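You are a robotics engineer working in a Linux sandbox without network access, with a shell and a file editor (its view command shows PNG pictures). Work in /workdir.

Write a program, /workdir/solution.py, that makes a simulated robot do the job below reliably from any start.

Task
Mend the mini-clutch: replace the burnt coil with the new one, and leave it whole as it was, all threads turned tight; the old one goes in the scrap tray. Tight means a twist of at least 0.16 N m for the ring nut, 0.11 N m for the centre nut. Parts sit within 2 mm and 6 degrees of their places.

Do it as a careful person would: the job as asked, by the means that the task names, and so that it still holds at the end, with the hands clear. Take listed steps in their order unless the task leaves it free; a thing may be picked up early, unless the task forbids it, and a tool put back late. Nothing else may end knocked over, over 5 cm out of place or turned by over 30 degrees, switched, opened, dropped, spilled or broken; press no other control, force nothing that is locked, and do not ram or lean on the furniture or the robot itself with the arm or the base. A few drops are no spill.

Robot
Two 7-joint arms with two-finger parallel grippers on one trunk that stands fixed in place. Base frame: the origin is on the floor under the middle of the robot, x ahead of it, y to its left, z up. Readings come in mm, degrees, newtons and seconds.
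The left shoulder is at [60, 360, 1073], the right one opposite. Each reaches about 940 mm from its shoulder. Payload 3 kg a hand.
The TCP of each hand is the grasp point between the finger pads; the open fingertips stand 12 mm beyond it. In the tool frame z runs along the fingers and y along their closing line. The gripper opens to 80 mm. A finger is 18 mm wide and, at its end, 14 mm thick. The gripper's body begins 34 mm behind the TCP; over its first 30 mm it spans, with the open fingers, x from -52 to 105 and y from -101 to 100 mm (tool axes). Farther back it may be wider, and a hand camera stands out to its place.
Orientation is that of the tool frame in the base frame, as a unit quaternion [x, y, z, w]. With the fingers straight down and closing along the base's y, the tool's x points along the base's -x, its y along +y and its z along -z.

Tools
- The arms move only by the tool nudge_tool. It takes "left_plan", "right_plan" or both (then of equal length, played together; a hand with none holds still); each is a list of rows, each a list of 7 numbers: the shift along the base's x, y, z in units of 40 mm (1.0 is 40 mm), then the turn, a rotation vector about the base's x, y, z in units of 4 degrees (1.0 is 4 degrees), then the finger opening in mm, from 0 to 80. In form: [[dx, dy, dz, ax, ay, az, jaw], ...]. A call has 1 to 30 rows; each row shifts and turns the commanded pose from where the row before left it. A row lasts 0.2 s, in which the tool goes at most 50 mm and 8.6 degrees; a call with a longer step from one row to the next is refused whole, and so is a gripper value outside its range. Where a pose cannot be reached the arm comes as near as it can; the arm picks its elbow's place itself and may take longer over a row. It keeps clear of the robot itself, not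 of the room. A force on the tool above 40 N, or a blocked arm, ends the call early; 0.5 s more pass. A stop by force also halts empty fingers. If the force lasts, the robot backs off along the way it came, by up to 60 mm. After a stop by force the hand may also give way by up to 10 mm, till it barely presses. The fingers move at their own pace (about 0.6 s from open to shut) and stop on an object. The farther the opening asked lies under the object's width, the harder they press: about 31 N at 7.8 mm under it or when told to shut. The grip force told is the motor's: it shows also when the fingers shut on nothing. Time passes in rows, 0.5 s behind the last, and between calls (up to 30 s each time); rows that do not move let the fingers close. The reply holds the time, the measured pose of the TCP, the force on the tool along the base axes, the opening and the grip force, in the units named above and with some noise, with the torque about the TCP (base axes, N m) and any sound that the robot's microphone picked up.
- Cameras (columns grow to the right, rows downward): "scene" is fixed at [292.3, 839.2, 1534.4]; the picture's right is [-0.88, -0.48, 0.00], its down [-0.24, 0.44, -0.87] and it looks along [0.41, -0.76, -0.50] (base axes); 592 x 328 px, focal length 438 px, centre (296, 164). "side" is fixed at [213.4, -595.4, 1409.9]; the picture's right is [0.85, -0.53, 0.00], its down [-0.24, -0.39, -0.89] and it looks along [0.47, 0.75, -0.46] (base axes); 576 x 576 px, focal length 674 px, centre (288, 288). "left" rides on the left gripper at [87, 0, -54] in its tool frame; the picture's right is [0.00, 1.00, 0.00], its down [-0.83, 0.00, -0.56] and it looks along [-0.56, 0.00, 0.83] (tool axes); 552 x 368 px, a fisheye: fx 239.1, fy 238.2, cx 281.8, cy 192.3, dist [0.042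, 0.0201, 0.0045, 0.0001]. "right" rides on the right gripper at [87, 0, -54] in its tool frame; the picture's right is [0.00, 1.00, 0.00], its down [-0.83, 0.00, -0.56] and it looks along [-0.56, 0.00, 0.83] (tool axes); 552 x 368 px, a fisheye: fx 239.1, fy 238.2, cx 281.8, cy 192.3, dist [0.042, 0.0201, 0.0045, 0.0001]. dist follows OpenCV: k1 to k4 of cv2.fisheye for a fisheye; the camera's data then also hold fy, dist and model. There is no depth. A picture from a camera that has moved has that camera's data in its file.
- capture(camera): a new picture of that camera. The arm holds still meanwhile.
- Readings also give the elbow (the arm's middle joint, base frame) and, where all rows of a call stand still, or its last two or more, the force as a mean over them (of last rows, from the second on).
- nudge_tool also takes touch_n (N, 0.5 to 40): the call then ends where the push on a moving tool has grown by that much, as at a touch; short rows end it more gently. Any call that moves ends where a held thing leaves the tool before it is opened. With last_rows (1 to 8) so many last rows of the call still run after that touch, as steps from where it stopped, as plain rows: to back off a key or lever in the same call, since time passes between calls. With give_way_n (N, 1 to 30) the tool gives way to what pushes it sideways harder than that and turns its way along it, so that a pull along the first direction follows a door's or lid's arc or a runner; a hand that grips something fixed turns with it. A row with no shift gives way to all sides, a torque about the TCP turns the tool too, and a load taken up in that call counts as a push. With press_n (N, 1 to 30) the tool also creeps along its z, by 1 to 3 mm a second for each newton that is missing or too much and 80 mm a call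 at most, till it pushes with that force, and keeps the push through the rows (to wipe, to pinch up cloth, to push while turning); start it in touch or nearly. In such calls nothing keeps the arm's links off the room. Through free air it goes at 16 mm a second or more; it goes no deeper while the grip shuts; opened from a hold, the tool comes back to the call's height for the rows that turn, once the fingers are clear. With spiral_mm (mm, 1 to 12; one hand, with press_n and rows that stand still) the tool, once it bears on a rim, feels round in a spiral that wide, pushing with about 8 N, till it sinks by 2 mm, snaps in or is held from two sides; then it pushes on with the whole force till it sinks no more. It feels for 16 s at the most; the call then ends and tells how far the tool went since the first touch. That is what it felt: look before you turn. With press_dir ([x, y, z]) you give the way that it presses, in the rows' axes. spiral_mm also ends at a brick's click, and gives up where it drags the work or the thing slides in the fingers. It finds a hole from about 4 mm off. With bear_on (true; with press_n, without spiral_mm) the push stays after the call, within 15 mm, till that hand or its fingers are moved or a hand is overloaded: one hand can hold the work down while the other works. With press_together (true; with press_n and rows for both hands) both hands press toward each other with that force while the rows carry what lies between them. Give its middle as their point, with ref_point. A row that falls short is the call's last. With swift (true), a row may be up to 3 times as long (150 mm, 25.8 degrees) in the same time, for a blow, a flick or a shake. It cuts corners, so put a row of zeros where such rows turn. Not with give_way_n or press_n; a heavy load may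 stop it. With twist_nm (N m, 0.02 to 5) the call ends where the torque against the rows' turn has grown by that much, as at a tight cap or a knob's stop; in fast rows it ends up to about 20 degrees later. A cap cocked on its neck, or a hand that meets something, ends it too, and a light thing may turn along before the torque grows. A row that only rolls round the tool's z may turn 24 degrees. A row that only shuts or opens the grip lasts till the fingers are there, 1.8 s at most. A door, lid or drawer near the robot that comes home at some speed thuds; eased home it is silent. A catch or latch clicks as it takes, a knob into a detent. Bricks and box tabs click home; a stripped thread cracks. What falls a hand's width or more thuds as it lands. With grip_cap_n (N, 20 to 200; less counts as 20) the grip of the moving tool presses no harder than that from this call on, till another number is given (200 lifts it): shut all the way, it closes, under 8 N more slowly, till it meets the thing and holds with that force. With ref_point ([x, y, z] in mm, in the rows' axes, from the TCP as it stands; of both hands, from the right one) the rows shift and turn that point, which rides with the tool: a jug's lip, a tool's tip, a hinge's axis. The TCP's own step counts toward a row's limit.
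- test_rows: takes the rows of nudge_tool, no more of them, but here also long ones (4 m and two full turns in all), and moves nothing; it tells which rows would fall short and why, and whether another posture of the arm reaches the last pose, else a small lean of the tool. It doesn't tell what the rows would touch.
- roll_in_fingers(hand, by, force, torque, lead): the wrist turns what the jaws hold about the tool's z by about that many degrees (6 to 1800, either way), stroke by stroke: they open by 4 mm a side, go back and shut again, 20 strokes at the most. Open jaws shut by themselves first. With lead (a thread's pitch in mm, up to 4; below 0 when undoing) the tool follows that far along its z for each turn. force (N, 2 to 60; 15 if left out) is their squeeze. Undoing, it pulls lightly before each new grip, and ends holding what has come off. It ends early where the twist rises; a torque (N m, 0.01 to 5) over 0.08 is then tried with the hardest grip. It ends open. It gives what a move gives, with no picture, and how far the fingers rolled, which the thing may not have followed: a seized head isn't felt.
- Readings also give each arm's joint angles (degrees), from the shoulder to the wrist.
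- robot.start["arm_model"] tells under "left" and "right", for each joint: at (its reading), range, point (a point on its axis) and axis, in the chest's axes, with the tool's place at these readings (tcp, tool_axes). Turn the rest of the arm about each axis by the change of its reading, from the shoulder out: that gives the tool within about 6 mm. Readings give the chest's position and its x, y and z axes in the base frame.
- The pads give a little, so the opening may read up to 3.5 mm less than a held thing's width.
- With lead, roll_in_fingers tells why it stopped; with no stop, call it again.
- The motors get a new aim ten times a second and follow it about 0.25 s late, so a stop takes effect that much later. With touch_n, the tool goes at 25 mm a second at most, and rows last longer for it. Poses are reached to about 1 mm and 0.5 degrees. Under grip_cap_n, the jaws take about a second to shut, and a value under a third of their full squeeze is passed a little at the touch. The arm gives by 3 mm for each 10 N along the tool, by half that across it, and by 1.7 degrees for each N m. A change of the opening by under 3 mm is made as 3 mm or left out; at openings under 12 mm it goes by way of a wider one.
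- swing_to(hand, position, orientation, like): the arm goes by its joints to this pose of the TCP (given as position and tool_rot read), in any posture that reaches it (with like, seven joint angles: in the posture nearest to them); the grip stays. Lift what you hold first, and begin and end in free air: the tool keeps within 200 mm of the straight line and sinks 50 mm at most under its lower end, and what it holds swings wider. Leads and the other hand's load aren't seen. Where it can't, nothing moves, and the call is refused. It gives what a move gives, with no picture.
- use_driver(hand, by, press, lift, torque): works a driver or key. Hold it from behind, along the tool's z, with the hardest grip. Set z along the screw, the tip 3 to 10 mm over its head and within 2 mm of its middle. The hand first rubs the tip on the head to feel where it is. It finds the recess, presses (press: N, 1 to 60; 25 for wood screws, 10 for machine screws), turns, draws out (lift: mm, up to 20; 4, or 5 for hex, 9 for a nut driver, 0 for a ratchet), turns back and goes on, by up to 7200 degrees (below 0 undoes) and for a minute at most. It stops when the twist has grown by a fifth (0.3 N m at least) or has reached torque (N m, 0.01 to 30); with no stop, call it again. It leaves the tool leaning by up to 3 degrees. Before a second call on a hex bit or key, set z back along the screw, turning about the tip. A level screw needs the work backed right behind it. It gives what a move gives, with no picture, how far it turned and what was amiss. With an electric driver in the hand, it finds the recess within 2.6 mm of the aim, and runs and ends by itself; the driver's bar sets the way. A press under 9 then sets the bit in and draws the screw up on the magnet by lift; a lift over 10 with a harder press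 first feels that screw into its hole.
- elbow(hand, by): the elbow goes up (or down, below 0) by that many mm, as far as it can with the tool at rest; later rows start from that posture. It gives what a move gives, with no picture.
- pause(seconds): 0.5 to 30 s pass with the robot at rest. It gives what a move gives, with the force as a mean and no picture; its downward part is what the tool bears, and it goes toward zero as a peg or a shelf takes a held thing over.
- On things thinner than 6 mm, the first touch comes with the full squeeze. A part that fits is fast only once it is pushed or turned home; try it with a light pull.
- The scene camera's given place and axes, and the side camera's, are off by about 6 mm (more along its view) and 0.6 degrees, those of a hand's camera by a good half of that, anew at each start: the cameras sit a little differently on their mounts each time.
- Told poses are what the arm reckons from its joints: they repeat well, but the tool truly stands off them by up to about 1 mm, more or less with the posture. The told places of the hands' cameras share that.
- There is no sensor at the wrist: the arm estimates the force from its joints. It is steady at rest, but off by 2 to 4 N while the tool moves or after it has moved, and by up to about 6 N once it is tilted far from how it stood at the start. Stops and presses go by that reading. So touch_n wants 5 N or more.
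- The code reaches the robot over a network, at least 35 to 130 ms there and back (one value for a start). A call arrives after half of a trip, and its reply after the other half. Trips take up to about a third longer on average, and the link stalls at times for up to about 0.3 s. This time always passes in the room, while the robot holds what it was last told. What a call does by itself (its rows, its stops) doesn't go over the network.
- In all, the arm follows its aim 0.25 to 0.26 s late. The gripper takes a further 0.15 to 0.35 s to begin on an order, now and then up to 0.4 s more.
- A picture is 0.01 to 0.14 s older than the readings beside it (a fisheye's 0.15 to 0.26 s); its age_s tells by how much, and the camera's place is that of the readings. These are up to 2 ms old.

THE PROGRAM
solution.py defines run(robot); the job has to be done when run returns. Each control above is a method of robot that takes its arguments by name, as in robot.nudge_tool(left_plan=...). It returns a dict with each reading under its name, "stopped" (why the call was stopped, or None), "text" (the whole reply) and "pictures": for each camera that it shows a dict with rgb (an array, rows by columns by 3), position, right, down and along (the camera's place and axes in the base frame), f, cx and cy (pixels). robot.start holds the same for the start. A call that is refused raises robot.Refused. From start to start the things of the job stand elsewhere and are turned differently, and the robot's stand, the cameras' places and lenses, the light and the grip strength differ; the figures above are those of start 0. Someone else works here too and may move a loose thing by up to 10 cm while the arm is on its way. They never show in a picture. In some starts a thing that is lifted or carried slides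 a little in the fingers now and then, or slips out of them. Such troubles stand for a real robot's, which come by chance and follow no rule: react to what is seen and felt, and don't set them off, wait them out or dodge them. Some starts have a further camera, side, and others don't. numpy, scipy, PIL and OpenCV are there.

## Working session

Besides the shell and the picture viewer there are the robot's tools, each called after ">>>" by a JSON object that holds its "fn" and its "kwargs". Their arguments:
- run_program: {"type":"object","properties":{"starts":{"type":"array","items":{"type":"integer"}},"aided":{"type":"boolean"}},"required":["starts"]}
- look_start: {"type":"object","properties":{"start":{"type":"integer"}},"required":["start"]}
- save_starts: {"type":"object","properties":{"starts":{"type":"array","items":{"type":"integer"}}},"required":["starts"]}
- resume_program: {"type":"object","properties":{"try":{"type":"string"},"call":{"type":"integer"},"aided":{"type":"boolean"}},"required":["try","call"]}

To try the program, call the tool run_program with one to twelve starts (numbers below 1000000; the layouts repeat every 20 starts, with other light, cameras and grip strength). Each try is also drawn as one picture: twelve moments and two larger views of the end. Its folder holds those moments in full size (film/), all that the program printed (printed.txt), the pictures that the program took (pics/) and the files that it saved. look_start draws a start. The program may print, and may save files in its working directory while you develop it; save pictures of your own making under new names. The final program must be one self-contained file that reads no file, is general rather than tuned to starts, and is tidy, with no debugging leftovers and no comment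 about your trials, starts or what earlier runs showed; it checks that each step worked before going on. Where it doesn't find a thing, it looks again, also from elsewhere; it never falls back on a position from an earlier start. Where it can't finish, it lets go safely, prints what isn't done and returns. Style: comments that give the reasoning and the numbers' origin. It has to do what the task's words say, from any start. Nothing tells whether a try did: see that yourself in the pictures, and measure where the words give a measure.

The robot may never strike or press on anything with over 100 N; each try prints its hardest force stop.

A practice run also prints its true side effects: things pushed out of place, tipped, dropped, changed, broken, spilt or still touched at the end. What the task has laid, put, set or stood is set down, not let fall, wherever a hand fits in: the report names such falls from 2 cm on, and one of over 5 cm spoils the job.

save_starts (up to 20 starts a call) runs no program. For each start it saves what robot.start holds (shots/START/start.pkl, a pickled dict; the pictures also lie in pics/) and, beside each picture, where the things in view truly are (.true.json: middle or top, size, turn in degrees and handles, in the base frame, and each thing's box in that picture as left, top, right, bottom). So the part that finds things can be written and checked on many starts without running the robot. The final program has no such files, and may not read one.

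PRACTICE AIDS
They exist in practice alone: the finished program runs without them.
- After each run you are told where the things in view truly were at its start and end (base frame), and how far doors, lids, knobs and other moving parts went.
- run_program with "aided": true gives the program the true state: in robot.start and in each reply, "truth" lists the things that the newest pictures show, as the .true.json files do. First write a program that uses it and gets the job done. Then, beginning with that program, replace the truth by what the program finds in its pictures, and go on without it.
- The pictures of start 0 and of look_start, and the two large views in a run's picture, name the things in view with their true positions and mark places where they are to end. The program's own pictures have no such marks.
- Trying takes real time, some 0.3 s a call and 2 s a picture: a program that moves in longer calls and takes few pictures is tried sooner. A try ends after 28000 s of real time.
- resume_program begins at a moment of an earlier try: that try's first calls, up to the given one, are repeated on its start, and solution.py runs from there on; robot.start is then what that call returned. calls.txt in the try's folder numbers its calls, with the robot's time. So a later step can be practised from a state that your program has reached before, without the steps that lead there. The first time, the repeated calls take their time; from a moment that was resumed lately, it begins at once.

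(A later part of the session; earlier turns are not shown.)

```bash
cd /workdir && sed -n 1080,1430p solution.py
```

```text
        if hand.feel_down(aim, z + part.grip, 7):
            raise Missed(f"the fingers do not go round the {part.name}")
        self.clasp(hand, part, aim, z + part.grip, part.squeeze)
        hand.held, hand.ahead = part, (xy - hand.pos[:2]) @ heading(yaw)
        self.trail, self.tried, self.lost = [], [], 0

    def clasp(self, hand, part, xy, z, squeeze):
        """Shut on the part and return the TCP's height. Jaws that read too wide have caught what lies below it."""
        for up in (0, 1.2, 2.4):
            hand.sync().to(xy, z + up).shut(squeeze)
            width = hand.width
            if abs(width - part.width) < 2.2:
                return z + up
            hand.wait(jaw=part.width + 14).go()
            if width < part.width:
                break
        raise Missed(f"the jaws read {width} mm on the {part.name}")

    # ---- after a miss or a slip

    def trace(self, hand, part):
        """Find the part, and see to it that it can be picked. If it is not on the table, only the shaft is left."""
        hand.sync(turn=True).wait(3).wait(jaw=max(hand.width, part.width + 14)).go()
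        self.trail = self.trail or [hand.pos[:2]]
        self.unwind(hand)
        form = self.search(hand, part, self.trail[-1])
        if form is None:   # the next searches take in, by turns, the base plate and this arm's whole side of the table
            self.lost += 1
            self.trail.append(self.axis + ([-70, 60 * hand.sign] if self.lost % 2 else [-90, 220 * hand.sign]))
            if part.perch and self.lost % 2 == 0:
                self.unperch(hand, part)
            return
        xy = self.lying[form]
        visits = self.visits(xy)
        self.trail.append(xy)
        room, way = self.bench.way_out(xy, form.radius, self.taken(form), self.shunned(form))
        # Lifting and sliding take turns. Sliding is first for what is too thin, or too wide, to be gripped askew;
        # the pulley is too heavy for it.
        askew = form is not SHIM and room < form.radius + 5
        if visits % 2 != (askew and form in (FALLEN, BURNT)) and np.linalg.norm(way) > 10 and part is not PULLEY:
            self.drag(hand, form, way)
        if part in UPTURNED:
            form = self.way_up(hand, part, form)
        if form.aside:
            self.pick_from_table(hand, form)
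            self.turn_over(part)
        elif askew:
            leans = [part.lean] if part.lean else [TIP_FROM, 0, TIP_TO / 2, TIP_TO]
            self.approach(hand, form, self.yaws_for(form), leans, form.offset, form.grip + 8, form.width + 14)
            self.fish(hand, form, form.grip - TIP + tip_depth(hand.aim[4]), hand.aim[4])
        elif part in (CAP, NUT):
            self.stand_up(hand, part, visits % 2)

    def way_up(self, hand, part, form):
        """Feel how the pulley or the clutch plate lies: only upside down is its rim as high as its hub."""
        self.approach(hand, form, self.yaws_for(form), [0], (part.radius - 2, 0), part.height + TIP, 0)
        felt = UPTURNED[part] if hand.feel_down(hand.aim[:2], self.table + part.height + TIP - 5, 6) else part
        hand.sync().by(30, step=10).go()
        self.lying[felt] = self.lying.pop(form)
        return felt

    def unperch(self, hand, part):
        """A part may have fallen on the stack, just beside the shaft, on the side from which it is carried."""
        out, up, tilt = part.perch
        yaw = math.degrees(math.atan2(*part.park[::-1])) - 180
        self.travel(hand, hand.axis - out * heading(yaw), yaw, -tilt).wait(jaw=part.width + 22).arrive()
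        self.fish(hand, part, up, 0)

    def fish(self, hand, part, up, lean):
        """Sink round a part that lies askew, as far as the fingers get, and lay it in the open at this lean."""
        hand.feel_down(hand.aim[:2], self.table + up, 6)
        hand.sync().shut(30)
        if hand.width < part.width - 3:
            raise Missed(f"the jaws miss the {part.name}")
        self.lying.pop(part, None)
        hand.held, hand.ahead = replace(part, lean=lean), -part.ahead
        hand.sync().by(40, step=8).to(lean=lean)
        self.lay_aside(hand, part.yaw if part.lean else 0, lean)
        raise Missed(f"the {part.name} had to be lifted into the open")

    def lay_aside(self, hand, yaw, lean):
        """Put down, by feel alone, a part that is held in some odd way. It has to be found anew."""
        self.ferry(hand, self.place_for(hand.held), yaw).to(lean=lean).go()
        hand.feel_down(hand.aim[:2], self.table + tip_depth(lean) - 3, 6)
        self.release(hand, hand.held)
        hand.wait(2).by(50, step=15).go()
        self.trail = [hand.pos[:2]]

    def turn_over(self, part):
        """The left hand holds the part upside down. The right takes it over from the other face and stands it down."""
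        left, right, held, homes = self.left, self.right, self.left.held, {}
        for hand, yaw in ((left.sync(turn=True), 75), (right.wait(jaw=part.width + 14), 0)):
            # 340 mm up, the level hands, which are 200 wide, clear the compressor.
            self.travel(hand, self.axis + [-160, 200 * hand.sign - 40], yaw).to(z=self.table + 340).go()
            homes[hand] = hand.pos, hand.rot
        try:
            left.glide(left.pos - [0, 150, 0], attitude(90, 85))
            grip = left.pos + left.rot.apply([0, -held.aside, held.grip + part.grip - part.height])
            # Face to face, and crosswise so that the fingers pass each other.
            across = left.rot * Rotation.from_euler("XZ", [180, -90], degrees=True)
            for back in (100, 20):
                right.glide(grip - across.apply([0, 0, back]), across)
            right.glide(grip, across, step=2, touch_n=7)
            right.shut(HARDEST)
            taker, giver = (right, left) if abs(right.width - part.width) < 3 else (left, right)
            if taker is right:   # in front of the compressor both arms reach it
                right.held, right.ahead = replace(part, park=(-160, -65)), 0
            self.release(giver, giver.held or part)
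            right.glide(grip - across.apply([0, 0, 100]), across)
        finally:
            for hand in (right, left):
                hand.glide(*homes[hand])
        self.stand_aside(giver)
        self.lay_aside(taker, 0, 0)
        self.stand_aside(right)
        raise Missed(f"the {part.name} lay upside down")

    def drag(self, hand, part, way):
        """Slide a part into the open, by its rim on that side: the fingertips hold it better than the wood does."""
        yaws, leans = ({part.yaw: 0}, [part.lean]) if part.lean else (self.yaws_for(part), [TIP_FROM, 0, TIP_TO])
        xy = self.lying[part] = self.lying[part] + way / np.linalg.norm(way) * max(part.radius - 8, 0)
        self.approach(hand, part, yaws, leans, (0, 0), part.rest + part.height + TIP + 2, 0)
        hand.feel_down(xy, self.table + tip_depth(hand.lean) - 2, 6)
        hand.sync().by(-GIVE * 7, step=2).go()
        hand.to(xy + way, step=4).run(touch_n=20)
        hand.sync().by(30, step=10).go()
        raise Missed(f"the {part.name} had to be slid into the open")

    def stand_up(self, hand, part, stuck):
        """The two small parts tumble when they fall. If this one has, tip it a quarter turn further."""
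        self.approach(hand, part, self.yaws_for(part), [15], (70, 0), 50, part.width + 14)   # the camera is over it
        hand.feel_down(hand.aim[:2], self.table + 50, 8, step=5)
        self.lying[part], axes, hollow = posture(hand.sync().look(), part, self.lying[part], self.table)
        if not (axes or hollow or stuck):   # a centre nut on its head shows only in the jaws: they meet its flange
            return
        tumbled = replace(part, width=2 * part.radius - 1, grip=tip_depth(TIP_FROM) + 1.5, lean=TIP_FROM, squeeze=30)
        for axis in axes or [None]:
            yaws = self.yaws_for(tumbled) if axis is None else {
                yaw: 0.02 * abs(yaw) for yaw in axis + np.arange(-360, 181, 180) if -180 <= yaw <= 75}
            yaw = self.approach(hand, part, yaws, [TIP_FROM], tumbled.offset, tumbled.grip, tumbled.width + 14)
            with contextlib.suppress(Missed):   # by its end faces it is too narrow
                self.grasp(hand, tumbled, self.lying[part], self.table, yaw)
                break
        else:
            raise Missed(f"the jaws do not fit the tumbled {part.name}")
        del self.lying[part]
        self.lay_aside(hand.by(30, step=8), 0, TIP_TO)   # always at one yaw: each tipping carries on from the last
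        raise Missed(f"the {part.name} had tumbled")

    # ---- the threads

    def regrip(self, nut, z, yaw, squeeze):
        hand = self.left
        hand.wait(jaw=nut.width + 11).to(yaw=yaw, turn=23.5).go()
        return self.clasp(hand, nut, hand.axis, z, squeeze)

    def unscrew(self, nut, z):
        """Undo stroke by stroke, following the pitch, until the nut comes along with a pull of 3 mm."""
        hand, rise = self.left, nut.pitch * (UNDONE - DONE_UP) / 360
        hand.held = None
        for stroke in range(12):
            z = self.regrip(nut, z, DONE_UP, nut.squeeze if stroke else HARDEST) + rise
            before = hand.pos[2]
            hand.to(z=z, yaw=UNDONE).by(3).wait().go()
            self.raised[nut] = min(z - self.table - nut.seat - nut.grip, 6 * nut.pitch)
            if hand.pos[2] - before > rise + 1.5:
                hand.held, hand.ahead = nut, (hand.axis - hand.pos[:2]) @ heading(UNDONE)
                return
            hand.by(-3)
        self.raised[nut] = 0
        hand.wait(jaw=nut.width + 14).go()
        raise Missed(f"the {nut.name} does not come off")

    def screw_on(self, nut, z):
        """Run the nut down its six turns (seven strokes and a bit), then go on in small steps until it is tight."""
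        hand, sink = self.left, nut.pitch * (UNDONE - DONE_UP) / 360
        floor, idle = self.table + nut.seat + nut.grip, []
        hand.sync().by(-1.5)   # a light push lets the thread catch
        for stroke in range(11):
            if stroke:
                z = self.regrip(nut, z, UNDONE, nut.squeeze)
            self.raised[nut] = z - floor
            if stroke < 7:
                hand.by(-sink, yaw=DONE_UP).wait().go()
                idle.append(hand.twist)   # the estimate's offset: the nut still runs free
            elif self.tighten(nut, np.median(idle)):
                return
            z = max(z - sink, floor)
        hand.wait(jaw=nut.width + 14).go()
        raise Missed(f"the {nut.name} does not get tight")

    def tighten(self, nut, idle):
        """One stroke in steps of 10 degrees. Returns True as soon as the nut is tight."""
        hand, widths, twists = self.left, [self.left.width], []
        for yaw in range(UNDONE - 10, DONE_UP - 1, -10):
            hand.to(yaw=yaw).go()
            widths.append(hand.width)
            twists.append(hand.twist - idle)
            # The hexagon forces the jaws apart only at twice the 0.11 N m asked: 25 N on a 7 mm flat, and friction.
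            if nut is NUT and hand.width > min(widths) + 0.9:
                return True
            # The ring nut is nearly round, so go by the twist; single readings scatter by 0.1 N m, hence six.
            if nut is RING and len(twists) >= 6 and np.mean(twists[-6:]) > 0.21:
                return True
        return False

    # ---- placing

    def lower(self, hand, part, xy, z, yaw, start, shifts, slack):
        """Bring the held part down to stand at xy, z, from a height start of its underside.

        Where it sticks, it is lifted and tried at the next shift. It may stop early by slack, having slid in the
        jaws. Returns by how much."""
        grip, waiting, turns = hand.held.grip, list(shifts), list(TURNS)
        along, across, turn = waiting.pop(0)
        push = 5 if part.width < 45 else 9   # the heavy parts upset the force estimate more
        while True:
            aim = xy + turned((along - hand.ahead, across), yaw + turn)
            hand.settle(aim, start + grip, yaw + turn, part.lean)
            hand.feel_down(aim, z + grip - (2.5 if part is SHIM else 6), push, step=2 if push < 9 else 3)
            above = hand.pos[2] - grip - z
            if above < slack:
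                return above
            start = z + above + 2
            hand.sync().to(z=start + grip + 3, step=3).go()
            on_pin = part is COIL and above < 30   # on the nose already, with its plug on a pin of the bracket
            if not (turns if on_pin else waiting):
                raise Missed(f"the {part.name} does not go down")
            if on_pin:
                turn = turns.pop(0)
            else:
                along, across, _ = waiting.pop(0)

    def release(self, hand, part):
        hand.held = None
        hand.sync().wait(jaw=part.width + 14).go()

    def set_down(self, hand, part, xy, z):
        """Stand the part at xy, z and let go. Returns where its axis then is."""
        yaw = part.yaw
        self.ferry(hand, xy, yaw).arrive()
        hand.to(z=z + part.grip + 50)
        if part is SHIM:
            self.lower(hand, part, xy, z, yaw, z + 8, SHIFTS, 2.5)
        else:   # by feel from above anything that may have been put there; it may have slid half out of the jaws
            self.lower(hand, part, xy, z, yaw, z + 38, SHIFTS[:1], max(6.5, part.height / 2))
        self.lying[part] = hand.pos[:2] + hand.ahead * heading(yaw)
        self.facing[part] = yaw - hand.home_yaw
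        self.release(hand, part)
        hand.to(z=z + part.height + TIP + 30, step=20).go()
        return self.lying[part]

    def place_for(self, part):
        if part is SHIM:
            return self.peg
        return self.bench.free_place(self.axis + part.park, part.radius + 10, 20, self.shunned(part))

    def take_off(self, part):
        """See that a place is free for the part, then bring it there."""
        for _ in range(0 if part is SHIM else 4):
            xy = self.place_for(part)
            if not self.bench.strike_out(self.travel(self.left, xy + [42, 0], 0).look(), xy, part.radius + 10):
                break
        self.carry(self.left, part, self.park)

    def park(self, hand, part):
        """Put the part aside, the shim on its peg, and learn what the camera makes of it there."""
        xy = self.set_down(hand, part, self.place_for(part), self.table + part.rest)
        _, seen = self.look_closely(hand, part, xy, part.yaw)
        if seen is None or np.linalg.norm(seen - xy) > 4:
            raise Missed(f"the {part.name} is not where it was put")
        self.bias[part] = turned(seen - xy, -part.yaw)

    def scrap(self, hand, part):
        """Stand the burnt coil in the tray, off the middle so that its plug has room, and see that it is in."""
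        plug = self.turn + 180 + part.yaw - hand.home_yaw
        if np.linalg.norm(hand.aim[:2] - self.axis) < 100:   # come down over bare wood, and cross the tray's rim low
            bare = self.bench.free_place(self.axis + [-140, -70], part.radius, 10, self.taken(part))
            self.ferry(hand, bare, 170).go()
        try:
            xy = self.set_down(hand, part, self.tray - 19 * heading(plug), self.table + 4)
        except Missed:
            if hand.held:   # it stood on something: the tray may have been moved, or the plug be elsewhere
                self.find_tray()
                hand.home_yaw += 90
            raise
        self.find_tray()
        if np.linalg.norm(self.tray - xy) > 40:
            raise Missed("the burnt coil is not in the tray")

    def fit(self, hand, part):
        """Put the part on the shaft as it was, make it fast and feel that it is home."""
        yaw = UNDONE if part.pitch else hand.home_yaw
        if not part.plug:   # within the wrist's range: the clutch plate repeats thrice in a turn, the others are round
            yaw = next(yaw + turn for turn in (0, -120, 120, -240, 240, -360, 360) if DONE_UP <= yaw + turn <= UNDONE)
        stand = 6 * part.pitch + (0.5 if part.pitch else 1.3 if part is CAP else 0)   # before it is made fast
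        z = self.table + part.seat + stand
        self.ferry(hand, hand.axis, yaw).arrive()
        # A part slides in the jaws by up to 2.6 mm at a time; the shim would be gone by then.
        try:
            above = self.lower(hand, part, hand.axis, z, yaw, self.table + SHAFT + 6, SHIFTS,
                               2.5 if part is SHIM else 5.5)
        except Missed:
            if hand.held:   # it may sit badly in the jaws: put it down, to be found and gripped afresh
                self.set_down(hand, part, self.place_for(part), self.table + part.rest)
            raise
        if part is RING and above < -4:   # upside down, it does not come to rest on its thread
            hand.sync().to(z=self.table + SHAFT + 10 + part.grip, step=8).go()
            self.turn_over(part)
        self.raised[part] = stand
        if part.pitch:
            hand.held = None
            self.screw_on(part, z + part.grip)
        self.release(hand, part)
        if part.touch:
            self.raised[part] = self.top_of(hand, part, 30 if part is CAP else 8)   # the cap snaps on at 25 N at most
            if not -min(0.75 * part.height, 3) < self.raised[part] < 1.5:   # much lower means that it is missing
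                raise Missed(f"the {part.name} stands {self.raised[part]:.1f} mm off its seat")
        if part in KEYED:   # it may have turned in the jaws; the look is good to a degree, the task allows six
            turn = self.turn_on_shaft(hand, part)
            if abs(turn) > 3:
                raise Missed(f"the {part.name} sits turned by {turn:.0f} degrees")

    def let_go(self, hand):
        """Put down what is held, in a free place or else right below; then open and rise."""
        hand.rows = []
        hand.sync(turn=True)
        with contextlib.suppress(Trouble, self.robot.Refused):
            if hand.held:
                self.carry(hand, SHIM if hand.held is FALLEN else hand.held, self.park)
        with contextlib.suppress(Trouble, self.robot.Refused):
            if hand.held:
                hand.feel_down(hand.pos[:2], self.table, 9, step=5)
            hand.held = None
            hand.sync(turn=True).wait(jaw=max(hand.jaw, hand.width + 14))
            hand.to(z=hand.aim[2] if self.table is None else max(hand.aim[2], self.table + TRAVEL)).go()


def run(robot):
    job = Job(robot)
    steps = job.steps()
    for done, (_, step) in enumerate(steps):
        try:
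            step()
        except Exception as trouble:   # whatever it is, the hands have to let go safely
            print(f"Stopped: {trouble}.")
            job.let_go(job.left)
            job.let_go(job.right)
            print("Not done:", "; ".join(name for name, _ in steps[done:]) + ".")
            return
    print("The clutch is whole again with the new coil, and the burnt one is in the tray.")
```

>>> {"fn": "run_program", "kwargs": {"starts": [148,149,150,151,152,153,154,155,156,157,158,159]}}

```text
start 148: the program ran to its end; ended at 1020 s after 527 calls; force stops 0; side effects: none; picture: runs/070_start148/film.png
truly, at the start (base frame, mm): new coil middle [776.0, -25.0, 852.0], turned -91.0 degrees; six-rib pulley middle [720.0, 190.0, 992.0], turned -90.0 degrees; clutch plate middle [720.0, 190.0, 1013.0], turned -90.0 degrees; dust cap middle [720.0, 190.0, 1036.0], turned -90.0 degrees; burnt coil middle [705.0, 190.0, 982.0], turned -90.0 degrees; scrap top [615.0, -40.0, 844.0], turned -90.0 degrees; scrap tray middle [615.0, -40.0, 855.0], turned -90.0 degrees
truly, at the end (base frame, mm): new coil middle [706.0, 190.0, 982.0], turned -90.0 degrees; six-rib pulley middle [720.0, 190.0, 992.0], turned -90.0 degrees; clutch plate middle [720.0, 190.0, 1013.0], turned -91.0 degrees; dust cap middle [720.0, 190.0, 1036.0], turned -90.0 degrees; burnt coil middle [619.0, -41.0, 856.0], turned -99.0 degrees; scrap top [615.0, -40.0, 844.0], turned -90.0 degrees; scrap tray middle [615.0, -40.0, 855.0], turned -90.0 degrees
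truly, parts that move: spare ring pliers grip turns from 0 (shut) to 9 (open) degrees: -0 at the start, -0 to -0 on the way, -0 at the end
The clutch is whole again with the new coil, and the burnt one is in the tray.

start 149: the program ran to its end; ended at 1015 s after 523 calls; force stops 0; side effects: none; picture: runs/070_start149/film.png
truly, at the start (base frame, mm): new coil middle [765.0, -120.0, 852.0], turned -81.0 degrees; six-rib pulley middle [720.0, 90.0, 992.0], turned -90.0 degrees; clutch plate middle [720.0, 90.0, 1013.0], turned -90.0 degrees; dust cap middle [720.0, 90.0, 1036.0], turned -90.0 degrees; burnt coil middle [705.0, 90.0, 982.0], turned -90.0 degrees; scrap top [615.0, -140.0, 844.0], turned -90.0 degrees; scrap tray middle [615.0, -140.0, 855.0], turned -90.0 degrees
truly, at the end (base frame, mm): new coil middle [706.0, 90.0, 982.0], turned -91.0 degrees; six-rib pulley middle [720.0, 90.0, 992.0], turned -90.0 degrees; clutch plate middle [720.0, 90.0, 1013.0], turned -91.0 degrees; dust cap middle [720.0, 90.0, 1036.0], turned -90.0 degrees; burnt coil middle [618.0, -142.0, 856.0], turned -99.0 degrees; scrap top [615.0, -140.0, 844.0], turned -90.0 degrees; scrap tray middle [615.0, -140.0, 855.0], turned -90.0 degrees
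truly, parts that move: spare ring pliers grip turns from 0 (shut) to 9 (open) degrees: -0 at the start, -0 to -0 on the way, -0 at the end
The clutch is whole again with the new coil, and the burnt one is in the tray.

start 150: the program ran to its end; ended at 1278 s after 658 calls; force stops 0; side effects: none; picture: runs/070_start150/film.png
truly, at the start (base frame, mm): new coil middle [766.0, -84.0, 852.0], turned -96.0 degrees; six-rib pulley middle [720.0, 90.0, 992.0], turned -90.0 degrees; clutch plate middle [720.0, 90.0, 1013.0], turned -90.0 degrees; dust cap middle [720.0, 90.0, 1036.0], turned -90.0 degrees; burnt coil middle [705.0, 90.0, 982.0], turned -90.0 degrees; scrap top [615.0, -140.0, 844.0], turned -90.0 degrees
truly, at the end (base frame, mm): new coil middle [706.0, 90.0, 982.0], turned -90.0 degrees; six-rib pulley middle [720.0, 90.0, 992.0], turned -90.0 degrees; clutch plate middle [720.0, 90.0, 1013.0], turned -91.0 degrees; dust cap middle [720.0, 90.0, 1036.0], turned -89.0 degrees; burnt coil middle [620.0, -140.0, 856.0], turned -100.0 degrees; scrap top [615.0, -140.0, 844.0], turned -90.0 degrees; scrap tray middle [615.0, -140.0, 855.0], turned -90.0 degrees
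truly, parts that move: spare ring pliers grip turns from 0 (shut) to 9 (open) degrees: -0 at the start, -0 to -0 on the way, -0 at the end
the new coil does not go down; trying again
the clutch plate sits turned by 6 degrees; trying again
The clutch is whole again with the new coil, and the burnt one is in the tray.

start 151: the program ran to its end; ended at 1091 s after 543 calls; force stops 0; side effects: none; picture: runs/070_start151/film.png
truly, at the start (base frame, mm): new coil middle [778.0, -170.0, 852.0], turned -81.0 degrees; six-rib pulley middle [720.0, 40.0, 992.0], turned -90.0 degrees; clutch plate middle [720.0, 40.0, 1013.0], turned -90.0 degrees; dust cap middle [720.0, 40.0, 1036.0], turned -90.0 degrees; burnt coil middle [705.0, 40.0, 982.0], turned -90.0 degrees; scrap top [615.0, -190.0, 844.0], turned -90.0 degrees; scrap tray middle [615.0, -190.0, 855.0], turned -90.0 degrees
truly, at the end (base frame, mm): new coil middle [706.0, 40.0, 982.0], turned -89.0 degrees; six-rib pulley middle [720.0, 40.0, 992.0], turned -89.0 degrees; clutch plate middle [720.0, 40.0, 1013.0], turned -90.0 degrees; dust cap middle [720.0, 40.0, 1036.0], turned -90.0 degrees; burnt coil middle [620.0, -191.0, 856.0], turned -100.0 degrees; scrap top [615.0, -190.0, 844.0], turned -90.0 degrees; scrap tray middle [615.0, -190.0, 855.0], turned -90.0 degrees
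truly, parts that move: spare ring pliers grip turns from 0 (shut) to 9 (open) degrees: -0 at the start, -0 to -0 on the way, -0 at the end
the new coil is not where it was; trying again
the new coil had to be lifted into the open; trying again
The clutch is whole again with the new coil, and the burnt one is in the tray.

start 152: the program ran to its end; ended at 1061 s after 524 calls; force stops 0; side effects: none; picture: runs/070_start152/film.png
truly, at the start (base frame, mm): new coil middle [764.0, -109.0, 852.0], turned -103.0 degrees; six-rib pulley middle [720.0, 90.0, 992.0], turned -90.0 degrees; clutch plate middle [720.0, 90.0, 1013.0], turned -90.0 degrees; dust cap middle [720.0, 90.0, 1036.0], turned -90.0 degrees; burnt coil middle [705.0, 90.0, 982.0], turned -90.0 degrees; scrap top [615.0, -140.0, 844.0], turned -90.0 degrees
truly, at the end (base frame, mm): new coil middle [705.0, 90.0, 982.0], turned -89.0 degrees; six-rib pulley middle [720.0, 90.0, 992.0], turned -89.0 degrees; clutch plate middle [720.0, 90.0, 1013.0], turned -91.0 degrees; dust cap middle [720.0, 90.0, 1036.0], turned -90.0 degrees; burnt coil middle [620.0, -142.0, 856.0], turned -101.0 degrees; scrap top [615.0, -140.0, 844.0], turned -90.0 degrees; scrap tray middle [615.0, -140.0, 855.0], turned -90.0 degrees
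truly, parts that move: spare ring pliers grip turns from 0 (shut) to 9 (open) degrees: -0 at the start, -0 to -0 on the way, -0 at the end
The clutch is whole again with the new coil, and the burnt one is in the tray.

start 153: the program ran to its end; ended at 1091 s after 534 calls; force stops 0; side effects: none; picture: runs/070_start153/film.png
truly, at the start (base frame, mm): new coil middle [765.0, -143.0, 852.0], turned -87.0 degrees; six-rib pulley middle [720.0, 90.0, 992.0], turned -90.0 degrees; clutch plate middle [720.0, 90.0, 1013.0], turned -90.0 degrees; dust cap middle [720.0, 90.0, 1036.0], turned -90.0 degrees; burnt coil middle [705.0, 90.0, 982.0], turned -90.0 degrees; scrap top [615.0, -140.0, 844.0], turned -90.0 degrees; scrap tray middle [615.0, -140.0, 855.0], turned -90.0 degrees
truly, at the end (base frame, mm): new coil middle [706.0, 90.0, 982.0], turned -90.0 degrees; six-rib pulley middle [720.0, 90.0, 992.0], turned -90.0 degrees; clutch plate middle [720.0, 90.0, 1013.0], turned -89.0 degrees; dust cap middle [720.0, 90.0, 1036.0], turned -90.0 degrees; burnt coil middle [619.0, -140.0, 856.0], turned -100.0 degrees; scrap top [615.0, -140.0, 844.0], turned -90.0 degrees; scrap tray middle [615.0, -140.0, 855.0], turned -90.0 degrees
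truly, parts that move: spare ring pliers grip turns from 0 (shut) to 9 (open) degrees: -0 at the start, -0 to -0 on the way, -0 at the end
the ring nut is not where it was; trying again
The clutch is whole again with the new coil, and the burnt one is in the tray.

start 154: the program ran to its end; ended at 1106 s after 554 calls; force stops 0; side effects: none; picture: runs/070_start154/film.png
truly, at the start (base frame, mm): new coil middle [768.0, -94.0, 852.0], turned -70.0 degrees; six-rib pulley middle [720.0, 90.0, 992.0], turned -90.0 degrees; clutch plate middle [720.0, 90.0, 1013.0], turned -90.0 degrees; dust cap middle [720.0, 90.0, 1036.0], turned -90.0 degrees; burnt coil middle [705.0, 90.0, 982.0], turned -90.0 degrees; scrap top [615.0, -140.0, 844.0], turned -90.0 degrees; scrap tray middle [615.0, -140.0, 855.0], turned -90.0 degrees
truly, at the end (base frame, mm): new coil middle [706.0, 90.0, 982.0], turned -91.0 degrees; six-rib pulley middle [720.0, 90.0, 992.0], turned -90.0 degrees; clutch plate middle [720.0, 90.0, 1013.0], turned -93.0 degrees; dust cap middle [720.0, 90.0, 1036.0], turned -90.0 degrees; burnt coil middle [619.0, -141.0, 856.0], turned -100.0 degrees; scrap top [615.0, -140.0, 844.0], turned -90.0 degrees; scrap tray middle [615.0, -140.0, 855.0], turned -90.0 degrees
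truly, parts that move: spare ring pliers grip turns from 0 (shut) to 9 (open) degrees: -0 at the start, -0 to -0 on the way, -0 at the end
the clutch plate slipped out of the fingers; trying again
the clutch plate is not where it was; trying again
The clutch is whole again with the new coil, and the burnt one is in the tray.

start 155: the program ran to its end; ended at 1028 s after 511 calls; force stops 0; side effects: none; picture: runs/070_start155/film.png
truly, at the start (base frame, mm): new coil middle [784.0, -188.0, 852.0], turned -112.0 degrees; six-rib pulley middle [720.0, 40.0, 992.0], turned -90.0 degrees; clutch plate middle [720.0, 40.0, 1013.0], turned -90.0 degrees; dust cap middle [720.0, 40.0, 1036.0], turned -90.0 degrees; burnt coil middle [705.0, 40.0, 982.0], turned -90.0 degrees; scrap top [615.0, -190.0, 844.0], turned -90.0 degrees
truly, at the end (base frame, mm): new coil middle [706.0, 40.0, 982.0], turned -90.0 degrees; six-rib pulley middle [720.0, 40.0, 992.0], turned -91.0 degrees; clutch plate middle [720.0, 40.0, 1013.0], turned -90.0 degrees; dust cap middle [720.0, 40.0, 1036.0], turned -90.0 degrees; burnt coil middle [620.0, -191.0, 856.0], turned -101.0 degrees; scrap top [615.0, -190.0, 844.0], turned -90.0 degrees; scrap tray middle [615.0, -190.0, 855.0], turned -90.0 degrees
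truly, parts that move: spare ring pliers grip turns from 0 (shut) to 9 (open) degrees: -0 at the start, -0 to -0 on the way, -0 at the end
The clutch is whole again with the new coil, and the burnt one is in the tray.

start 156: the program ran to its end; ended at 1185 s after 599 calls; force stops 0; side effects: none; picture: runs/070_start156/film.png
truly, at the start (base frame, mm): new coil middle [772.0, -149.0, 852.0], turned -113.0 degrees; six-rib pulley middle [720.0, 90.0, 992.0], turned -90.0 degrees; clutch plate middle [720.0, 90.0, 1013.0], turned -90.0 degrees; dust cap middle [720.0, 90.0, 1036.0], turned -90.0 degrees; burnt coil middle [705.0, 90.0, 982.0], turned -90.0 degrees; scrap top [615.0, -140.0, 844.0], turned -90.0 degrees
truly, at the end (base frame, mm): new coil middle [705.0, 90.0, 982.0], turned -91.0 degrees; six-rib pulley middle [720.0, 90.0, 992.0], turned -90.0 degrees; clutch plate middle [720.0, 90.0, 1013.0], turned -91.0 degrees; dust cap middle [720.0, 90.0, 1036.0], turned -90.0 degrees; burnt coil middle [620.0, -139.0, 856.0], turned -106.0 degrees; scrap top [615.0, -140.0, 844.0], turned -90.0 degrees; scrap tray middle [615.0, -140.0, 855.0], turned -90.0 degrees
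truly, parts that move: spare ring pliers grip turns from 0 (shut) to 9 (open) degrees: -0 at the start, -0 to -0 on the way, -0 at the end
the burnt coil slipped out of the fingers; trying again
the clutch plate slipped out of the fingers; trying again
the clutch plate is not where it was; trying again
The clutch is whole again with the new coil, and the burnt one is in the tray.

start 157: the program ran to its end; ended at 1109 s after 563 calls; force stops 3, the hardest at 40 N; side effects: none; picture: runs/070_start157/film.png
truly, at the start (base frame, mm): new coil middle [766.0, -151.0, 852.0], turned -91.0 degrees; six-rib pulley middle [720.0, 90.0, 992.0], turned -90.0 degrees; clutch plate middle [720.0, 90.0, 1013.0], turned -90.0 degrees; dust cap middle [720.0, 90.0, 1036.0], turned -90.0 degrees; burnt coil middle [705.0, 90.0, 982.0], turned -90.0 degrees; scrap top [615.0, -140.0, 844.0], turned -90.0 degrees
truly, at the end (base frame, mm): new coil middle [706.0, 90.0, 982.0], turned -91.0 degrees; six-rib pulley middle [720.0, 90.0, 992.0], turned -90.0 degrees; clutch plate middle [720.0, 90.0, 1013.0], turned -94.0 degrees; dust cap middle [720.0, 90.0, 1036.0], turned -91.0 degrees; burnt coil middle [619.0, -142.0, 856.0], turned -100.0 degrees; scrap top [615.0, -140.0, 844.0], turned -90.0 degrees; scrap tray middle [615.0, -140.0, 855.0], turned -90.0 degrees
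truly, parts that move: spare ring pliers grip turns from 0 (shut) to 9 (open) degrees: -0 at the start, -0 to -0 on the way, -0 at the end
the fingers do not go round the pulley; trying again
the looks at the clutch plate do not agree; trying again
The clutch is whole again with the new coil, and the burnt one is in the tray.

start 158: the program ran to its end; ended at 1142 s after 592 calls; force stops 0; side effects: none; picture: runs/070_start158/film.png
truly, at the start (base frame, mm): new coil middle [783.0, 33.0, 852.0], turned -84.0 degrees; six-rib pulley middle [720.0, 190.0, 992.0], turned -90.0 degrees; clutch plate middle [720.0, 190.0, 1013.0], turned -90.0 degrees; dust cap middle [720.0, 190.0, 1036.0], turned -90.0 degrees; burnt coil middle [705.0, 190.0, 982.0], turned -90.0 degrees; scrap top [615.0, -40.0, 844.0], turned -90.0 degrees
truly, at the end (base frame, mm): new coil middle [706.0, 190.0, 982.0], turned -91.0 degrees; six-rib pulley middle [720.0, 190.0, 992.0], turned -90.0 degrees; clutch plate middle [720.0, 190.0, 1013.0], turned -90.0 degrees; dust cap middle [720.0, 190.0, 1036.0], turned -73.0 degrees; burnt coil middle [619.0, -41.0, 856.0], turned -101.0 degrees; scrap top [615.0, -40.0, 844.0], turned -90.0 degrees; scrap tray middle [615.0, -40.0, 855.0], turned -90.0 degrees
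truly, parts that move: spare ring pliers grip turns from 0 (shut) to 9 (open) degrees: -0 at the start, -0 to -0 on the way, -0 at the end
the gap shim slipped out of the fingers; trying again
the hand has no room at the gap shim; trying again
the gap shim had to be slid into the open; trying again
the hand has no room at the gap shim; trying again
the gap shim had to be slid into the open; trying again
The clutch is whole again with the new coil, and the burnt one is in the tray.

start 159: the program ran to its end; ended at 1068 s after 527 calls; force stops 0; side effects: none; picture: runs/070_start159/film.png
truly, at the start (base frame, mm): new coil middle [759.0, -140.0, 852.0], turned -83.0 degrees; six-rib pulley middle [720.0, 90.0, 992.0], turned -90.0 degrees; clutch plate middle [720.0, 90.0, 1013.0], turned -90.0 degrees; dust cap middle [720.0, 90.0, 1036.0], turned -90.0 degrees; burnt coil middle [705.0, 90.0, 982.0], turned -90.0 degrees; scrap top [615.0, -140.0, 844.0], turned -90.0 degrees
truly, at the end (base frame, mm): new coil middle [706.0, 90.0, 982.0], turned -91.0 degrees; six-rib pulley middle [720.0, 90.0, 992.0], turned -90.0 degrees; clutch plate middle [720.0, 90.0, 1013.0], turned -91.0 degrees; dust cap middle [720.0, 90.0, 1036.0], turned -95.0 degrees; burnt coil middle [619.0, -141.0, 856.0], turned -100.0 degrees; scrap top [615.0, -140.0, 844.0], turned -90.0 degrees; scrap tray middle [615.0, -140.0, 855.0], turned -90.0 degrees
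truly, parts that move: spare ring pliers grip turns from 0 (shut) to 9 (open) degrees: -0 at the start, -0 to -0 on the way, -0 at the end
the dust cap is not where it was; trying again
The clutch is whole again with the new coil, and the burnt one is in the tray.
```

View /workdir/runs/070_start157/film.png

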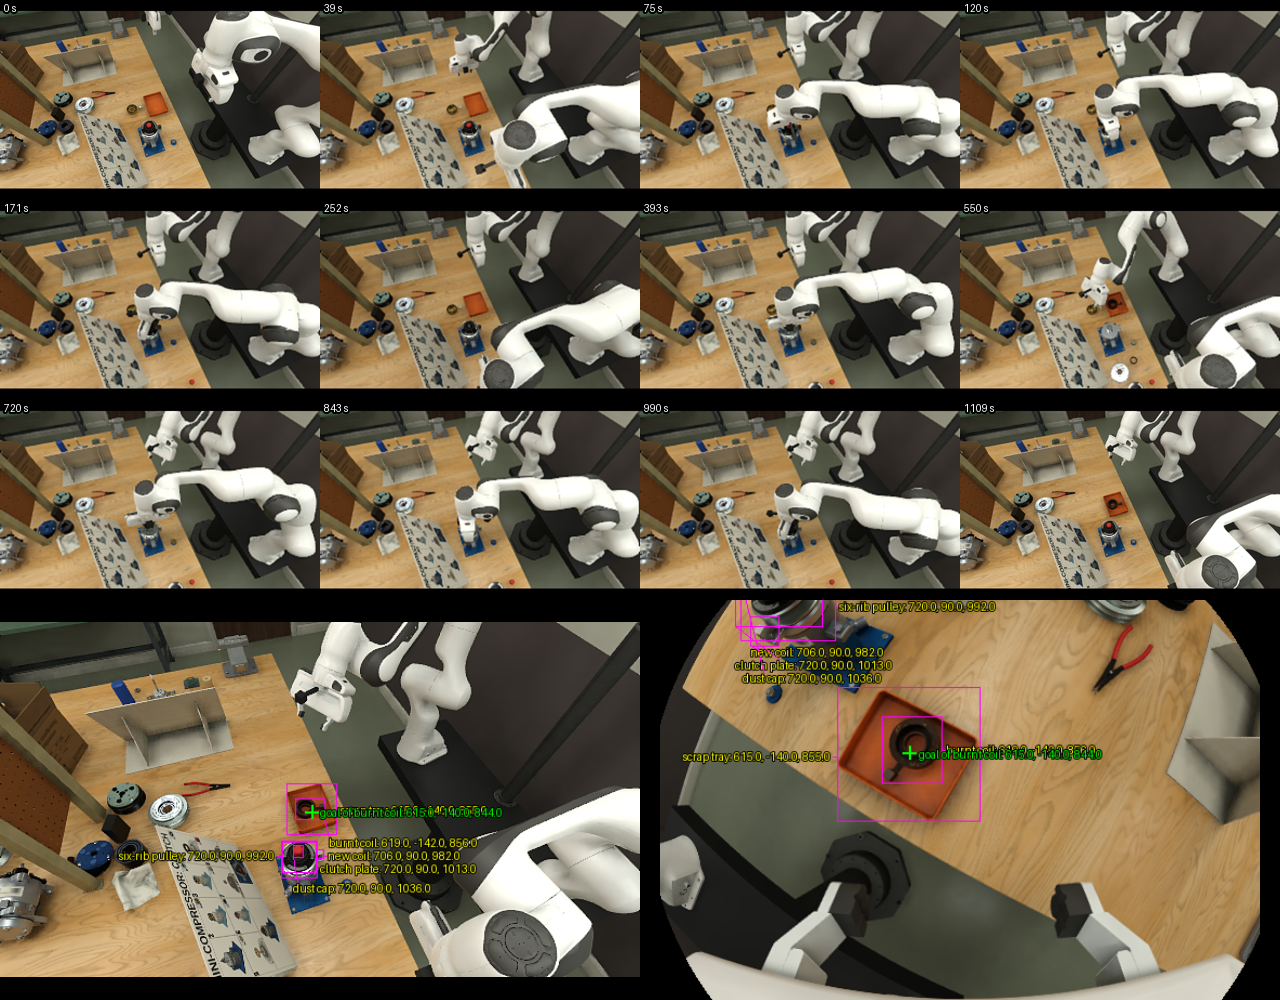

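View /workdir/runs/070_start158/film.png

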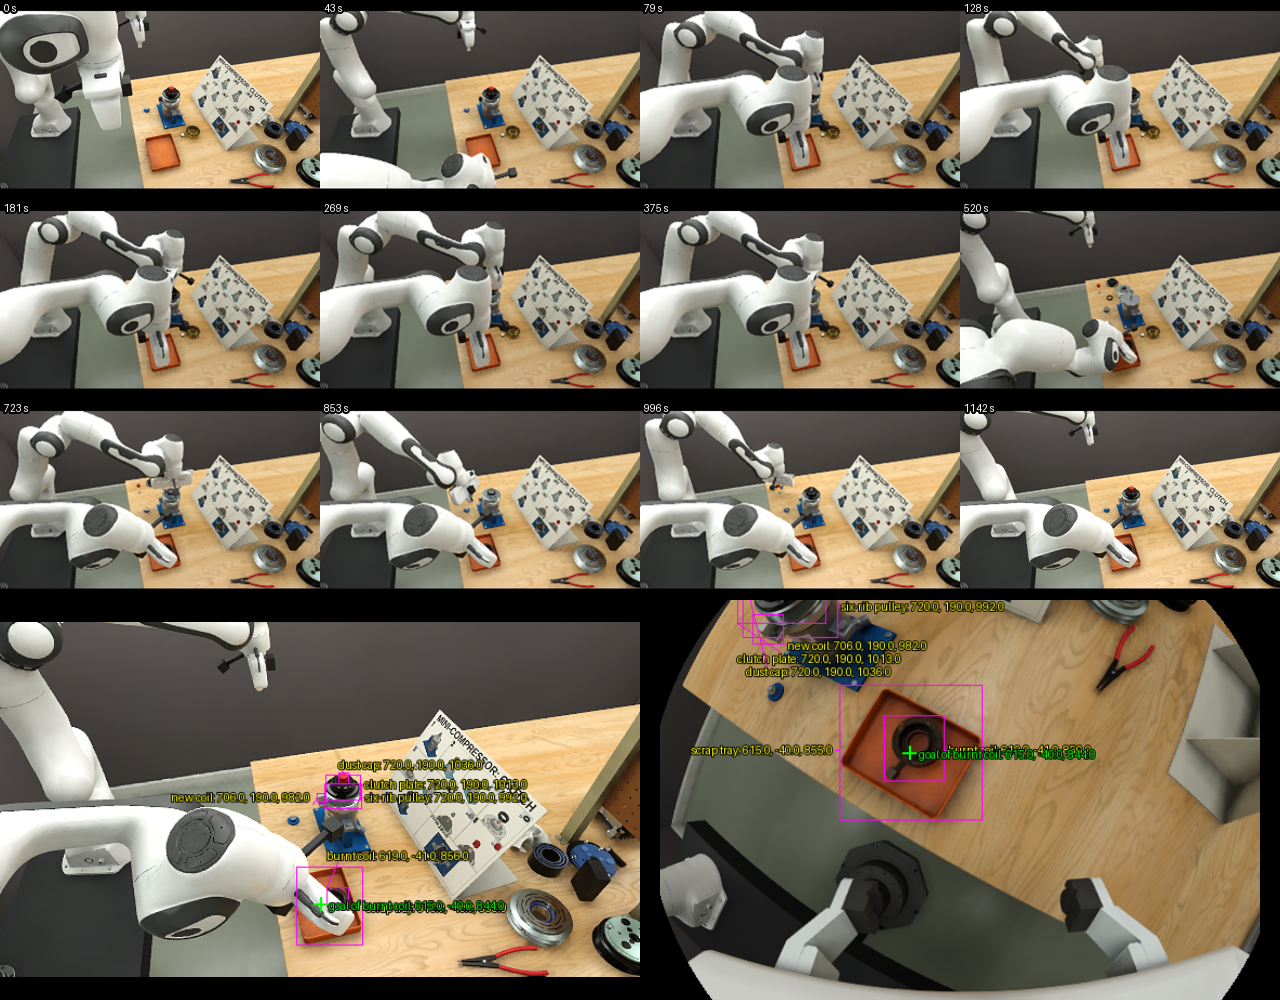

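```bash
cd /workdir && ls runs/070_start157 && head -c 1500 runs/070_start157/calls.txt && grep -n -i -E "force|stop" runs/070_start157/calls.txt | cut -c1-220 | head -20; cmp solution.py <(cat src/[a-f]_*.py) && echo same
```

```text
calls.txt
film
film.png
pics
printed.txt
solution.py
1 6.6 s nudge_tool
2 7.6 s nudge_tool
3 7.6 s capture
4 10.6 s nudge_tool
5 10.7 s capture
6 12.3 s nudge_tool
7 12.3 s capture
8 15.7 s nudge_tool
9 15.8 s capture
10 19.2 s nudge_tool
11 19.2 s capture
12 21.0 s nudge_tool
13 21.1 s capture
14 25.1 s nudge_tool
15 25.1 s capture
16 31.1 s nudge_tool
17 31.2 s capture
18 34.2 s nudge_tool
19 34.4 s capture
20 36.0 s nudge_tool
21 36.1 s capture
22 39.4 s nudge_tool
23 39.5 s capture
24 42.9 s nudge_tool
25 43.0 s capture
26 44.7 s nudge_tool
27 44.8 s capture
28 48.8 s nudge_tool
29 48.8 s capture
30 51.0 s nudge_tool
31 55.0 s nudge_tool
32 55.1 s capture
33 57.3 s nudge_tool
34 57.3 s capture
35 59.0 s nudge_tool
36 63.4 s nudge_tool
37 65.7 s nudge_tool
38 69.0 s nudge_tool
39 70.6 s nudge_tool
40 72.4 s nudge_tool
41 74.6 s nudge_tool
42 76.4 s nudge_tool
43 77.6 s nudge_tool
44 79.4 s nudge_tool
45 81.6 s nudge_tool
46 83.2 s nudge_tool
47 84.3 s nudge_tool
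48 86.5 s nudge_tool
49 86.6 s capture
50 92.2 s nudge_tool
51 94.4 s nudge_tool
52 95.7 s nudge_tool
53 96.9 s nudge_tool
54 98.7 s nudge_tool
55 100.9 s nudge_tool
56 102.2 s nudge_tool
57 103.4 s nudge_tool
58 104.8 s nudge_tool
59 106.0 s nudge_tool
60 109.8 s nudge_tool
61 109.9 s capture
62 112.7 s nudge_tool
63 114.2 s nudge_tool
64 115.2 s nudge_tool
65 116.2 s nudge_tool
66 117.2 s nudge_tool
67 118.1 s nudge_tool
68 120.1 s nudge_tool
69 121.5 s nudge_tool
70 124.3 s nudge_tool
71 125.0 s nudge_tool
72 130.0 s nudge_tool
73 131.2 s nudge_tool
74 132.2 s nudsame
```

```bash
cd /workdir && cat runs/070_start157/printed.txt; ls runs/070_start157/film; ls runs/070_start157/pics | grep png | tr '\n' ' '; echo; awk '{print $1,$2,$4}' runs/070_start157/calls.txt | grep capture | tr '\n' ';'; echo; cat src/z_dev.py | head -70; cat dev/res.sh
```

```text
the fingers do not go round the pulley; trying again
the looks at the clutch plate do not agree; trying again
The clutch is whole again with the new coil, and the burnt one is in the tray.
00_0s.png
01_39s.png
02_75s.png
03_120s.png
04_171s.png
05_252s.png
06_393s.png
07_550s.png
08_720s.png
09_843s.png
10_990s.png
11_1109s.png
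000_left.png 000_right.png 000_scene.png 000_side.png 004_left.png 006_left.png 009_left.png 011_left.png 014_left.png 016_left.png 019_left.png 022_right.png 024_right.png 026_right.png 029_right.png 031_right.png 034_right.png 036_right.png 040_left.png 043_left.png 062_left.png 077_left.png 100_left.png 103_left.png 153_left.png 156_left.png 179_left.png 205_left.png 208_left.png 258_left.png 260_left.png 281_left.png 284_right.png 286_right.png 288_right.png 291_right.png 321_right.png 327_right.png 329_right.png 352_right.png 358_left.png 361_left.png 368_left.png 379_left.png 381_left.png 407_left.png 409_left.png 465_left.png 467_left.png 493_left.png 495_left.png 497_left.png 499_left.png 501_left.png 504_left.png 515_left.png 517_left.png 539_left.png 544_left.png 546_left.png 597_left.png 599_left.png 
3 7.6 capture;5 10.7 capture;7 12.3 capture;9 15.8 capture;11 19.2 capture;13 21.1 capture;15 25.1 capture;17 31.2 capture;19 34.4 capture;21 36.1 capture;23 39.5 capture;25 43.0 capture;27 44.8 capture;29 48.8 capture;32 55.1 capture;34 57.3 capture;49 86.6 capture;61 109.9 capture;80 142.3 capture;82 145.2 capture;124 247.9 capture;126 251.8 capture;147 287.3 capture;171 329.3 capture;173 332.3 capture;218 441.9 capture;220 446.0 capture;240 478.4 capture;243 484.5 capture;245 486.5 capture;247 488.4 capture;249 492.3 capture;278 541.4 capture;283 554.0 capture;285 555.1 capture;307 595.0 capture;313 611.3 capture;315 612.4 capture;322 621.7 capture;332 651.5 capture;334 652.6 capture;359 703.6 capture;361 704.7 capture;414 822.4 capture;416 823.5 capture;441 871.2 capture;443 872.5 capture;445 873.5 capture;447 874.6 capture;449 875.7 capture;452 879.7 capture;462 912.1 capture;464 913.2 capture;485 949.3 capture;490 963.9 capture;492 964.9 capture;541 1070.8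 capture;543 1071.9 capture;


# ======== development hooks (not part of the final program)
import pickle as _pickle, sys as _sys, time as _time
np.set_printoptions(suppress=True, linewidth=200, precision=2)
_LOG = open("log.txt", "w")
_print = print
def print(*a, **k):
    if "file" not in k: _print("##", *a, file=_LOG, flush=True)
    _print(*a, **k)
def dbg(*a): _print("   >>", *a, file=_LOG, flush=True)
def _stack():
    f = _sys._getframe(2); names = []; part = ""
    while f:
        if f.f_code.co_filename == _stack.__code__.co_filename and f.f_code.co_name not in ("run", "go", "call", "wrapped", "look", "<lambda>", "<listcomp>", "carry"):
            names.append(f.f_code.co_name)
        p = f.f_locals.get("part") or f.f_locals.get("nut")
        if isinstance(p, Part) and not part: part = p.name.replace(" ", "").replace("'", "")
        f = f.f_back
    return names, part
class Logged:
    def __init__(s, robot):
        s.r = robot; s.start = robot.start; s.Refused = robot.Refused; s.n = 0; s.last = robot.start
        _pickle.dump(robot.start, open("c000_start.pkl", "wb"))
    def __getattr__(s, name):
        def call(**kw):
            s.n += 1
            names, part = _stack()
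            try: r = getattr(s.r, name)(**kw)
            except s.Refused as e:
                dbg("REFUSED", name, kw, e); raise
            if name == "capture":
                d = {**{k: v for k, v in s.last.items() if k not in ("pictures", "truth")}, **{k: v for k, v in r.items() if k != "pictures"}, "pic": r["pictures"][kw["camera"]], "camera": kw["camera"]}
                tag = "-".join(names[::-1]) + "_" + part
                _pickle.dump(d, open(f"c{s.n:03d}_{tag}.pkl", "wb"))
                _print(s.n, "capture", kw["camera"], tag, [(t["name"], t.get("centre"), t.get("yaw"), t.get("tilt")) for t in r.get("truth", []) if part and t["name"].replace(" ", "").endswith(part)], file=_LOG, flush=True)
                return r
            if name == "test_rows":
                _print(s.n, name, r["text"], file=_LOG, flush=True); return r
            s.last = r
            h = "right" if "right_plan" in kw or kw.get("hand") == "right" else "left"
            plan = np.array(kw.get(h + "_plan", [[0] * 7]))
            e = (Rotation.from_quat(r[h + "_tool_rot"]) * DOWN.inv()).as_euler("ZYX", degrees=True)
            extra = [x for x in r["text"].split("\n") if not x.startswith(("stopped", "left_", "right_", "time", "chest", "left joints allow", "right joints allow"))]
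            opt = {k: v for k, v in kw.items() if not k.endswith("_plan")}
            st = r["stopped"] or ""
            st = "TOUCH" if "changed by as much" in st else st[:150]
            _print(f"{s.n} t={r['time']} {'<'.join(names[:2])} {part} {h[0]} n={len(plan)} d={np.round(plan[:, :3].sum(0) * 40, 1)} jaw={plan[-1, 6]:.0f} {opt or ''} p={r[h + '_position']} ypr={np.round(e, 1)} F={r[h + '_force']} T={r[h + '_wrist_torque'][2]} w={r[h + '_grip_width']} g={r[h + '_grasp_force']} {st} {extra or ''}", file=_LOG, flush=True)
            return r
        return call
def _trace(owner, name, show):
    f = owner[name] if isinstance(owner, dict) else getattr(owner, name)
    def wrapped(*a, **k):
        r = f(*a, **k); dbg(name, *show(r, *a)); return r
    if isinstance(owner, dict): owner[name] = wrapped
    else: setattr(owner, name, wrapped)
_g = globals()
_trace(_g, "calibrate", lambda r, *a: (r, a[1], a[2]))
_trace(_g, "find_cap", lambda r, *a: (r,))
_trace(_g, "find_tray", lambda r, *a: (r,))
_trace(_g, "base_heading", lambda r, *a: (r,))
_trace(_g, "plug_heading", lambda r, *a: (r,))
_trace(Job, "turn_on_shaft", lambda r, *a: (a[2].name, round(r, 1)))
_trace(_g, "turn_between", lambda r, *a: (r,))
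_trace(_g, "fit_edges", lambda r, *a: (r[0], round(float(r[1]), 2)))
_trace(_g, "find_part", lambda r, *a: (a[1].name, r))
_trace(Job, "approach", lambda r, *a: (a[2].name, "yaw", r))
_trace(_g, "posture", lambda r, *a: r)
_trace(Job, "search", lambda r, *a: (a[2].name, r and a[0].lying[r]))
_trace(Job, "centre_on", lambda r, *a: (a[1].name, r))
#!/bin/bash
# res.sh run call PART put : build a program that goes on from that call as after a miss
cd /workdir
st=$(python3 -c "
import glob,re,os
fs=[(int(os.path.basename(f).split('_')[1]),f) for f in glob.glob('/workdir/runs/$1/state_*')]
print(max(x for x in fs if x[0]<=$2)[1])")
cat dev/resume_tpl.py dev/dropat.py > /tmp/x2.py
cat >> /tmp/x2.py <<E
def run(robot):
    job = restore(robot, "$st")
    hand = job.right if $3.lean else job.left
    hand.jaw = min(80, $3.width + 14)
    $5
    retry(job, hand, $3, job.$4)
    truths(job, $3.name)
E
./build.sh dev /tmp/x2.py
```

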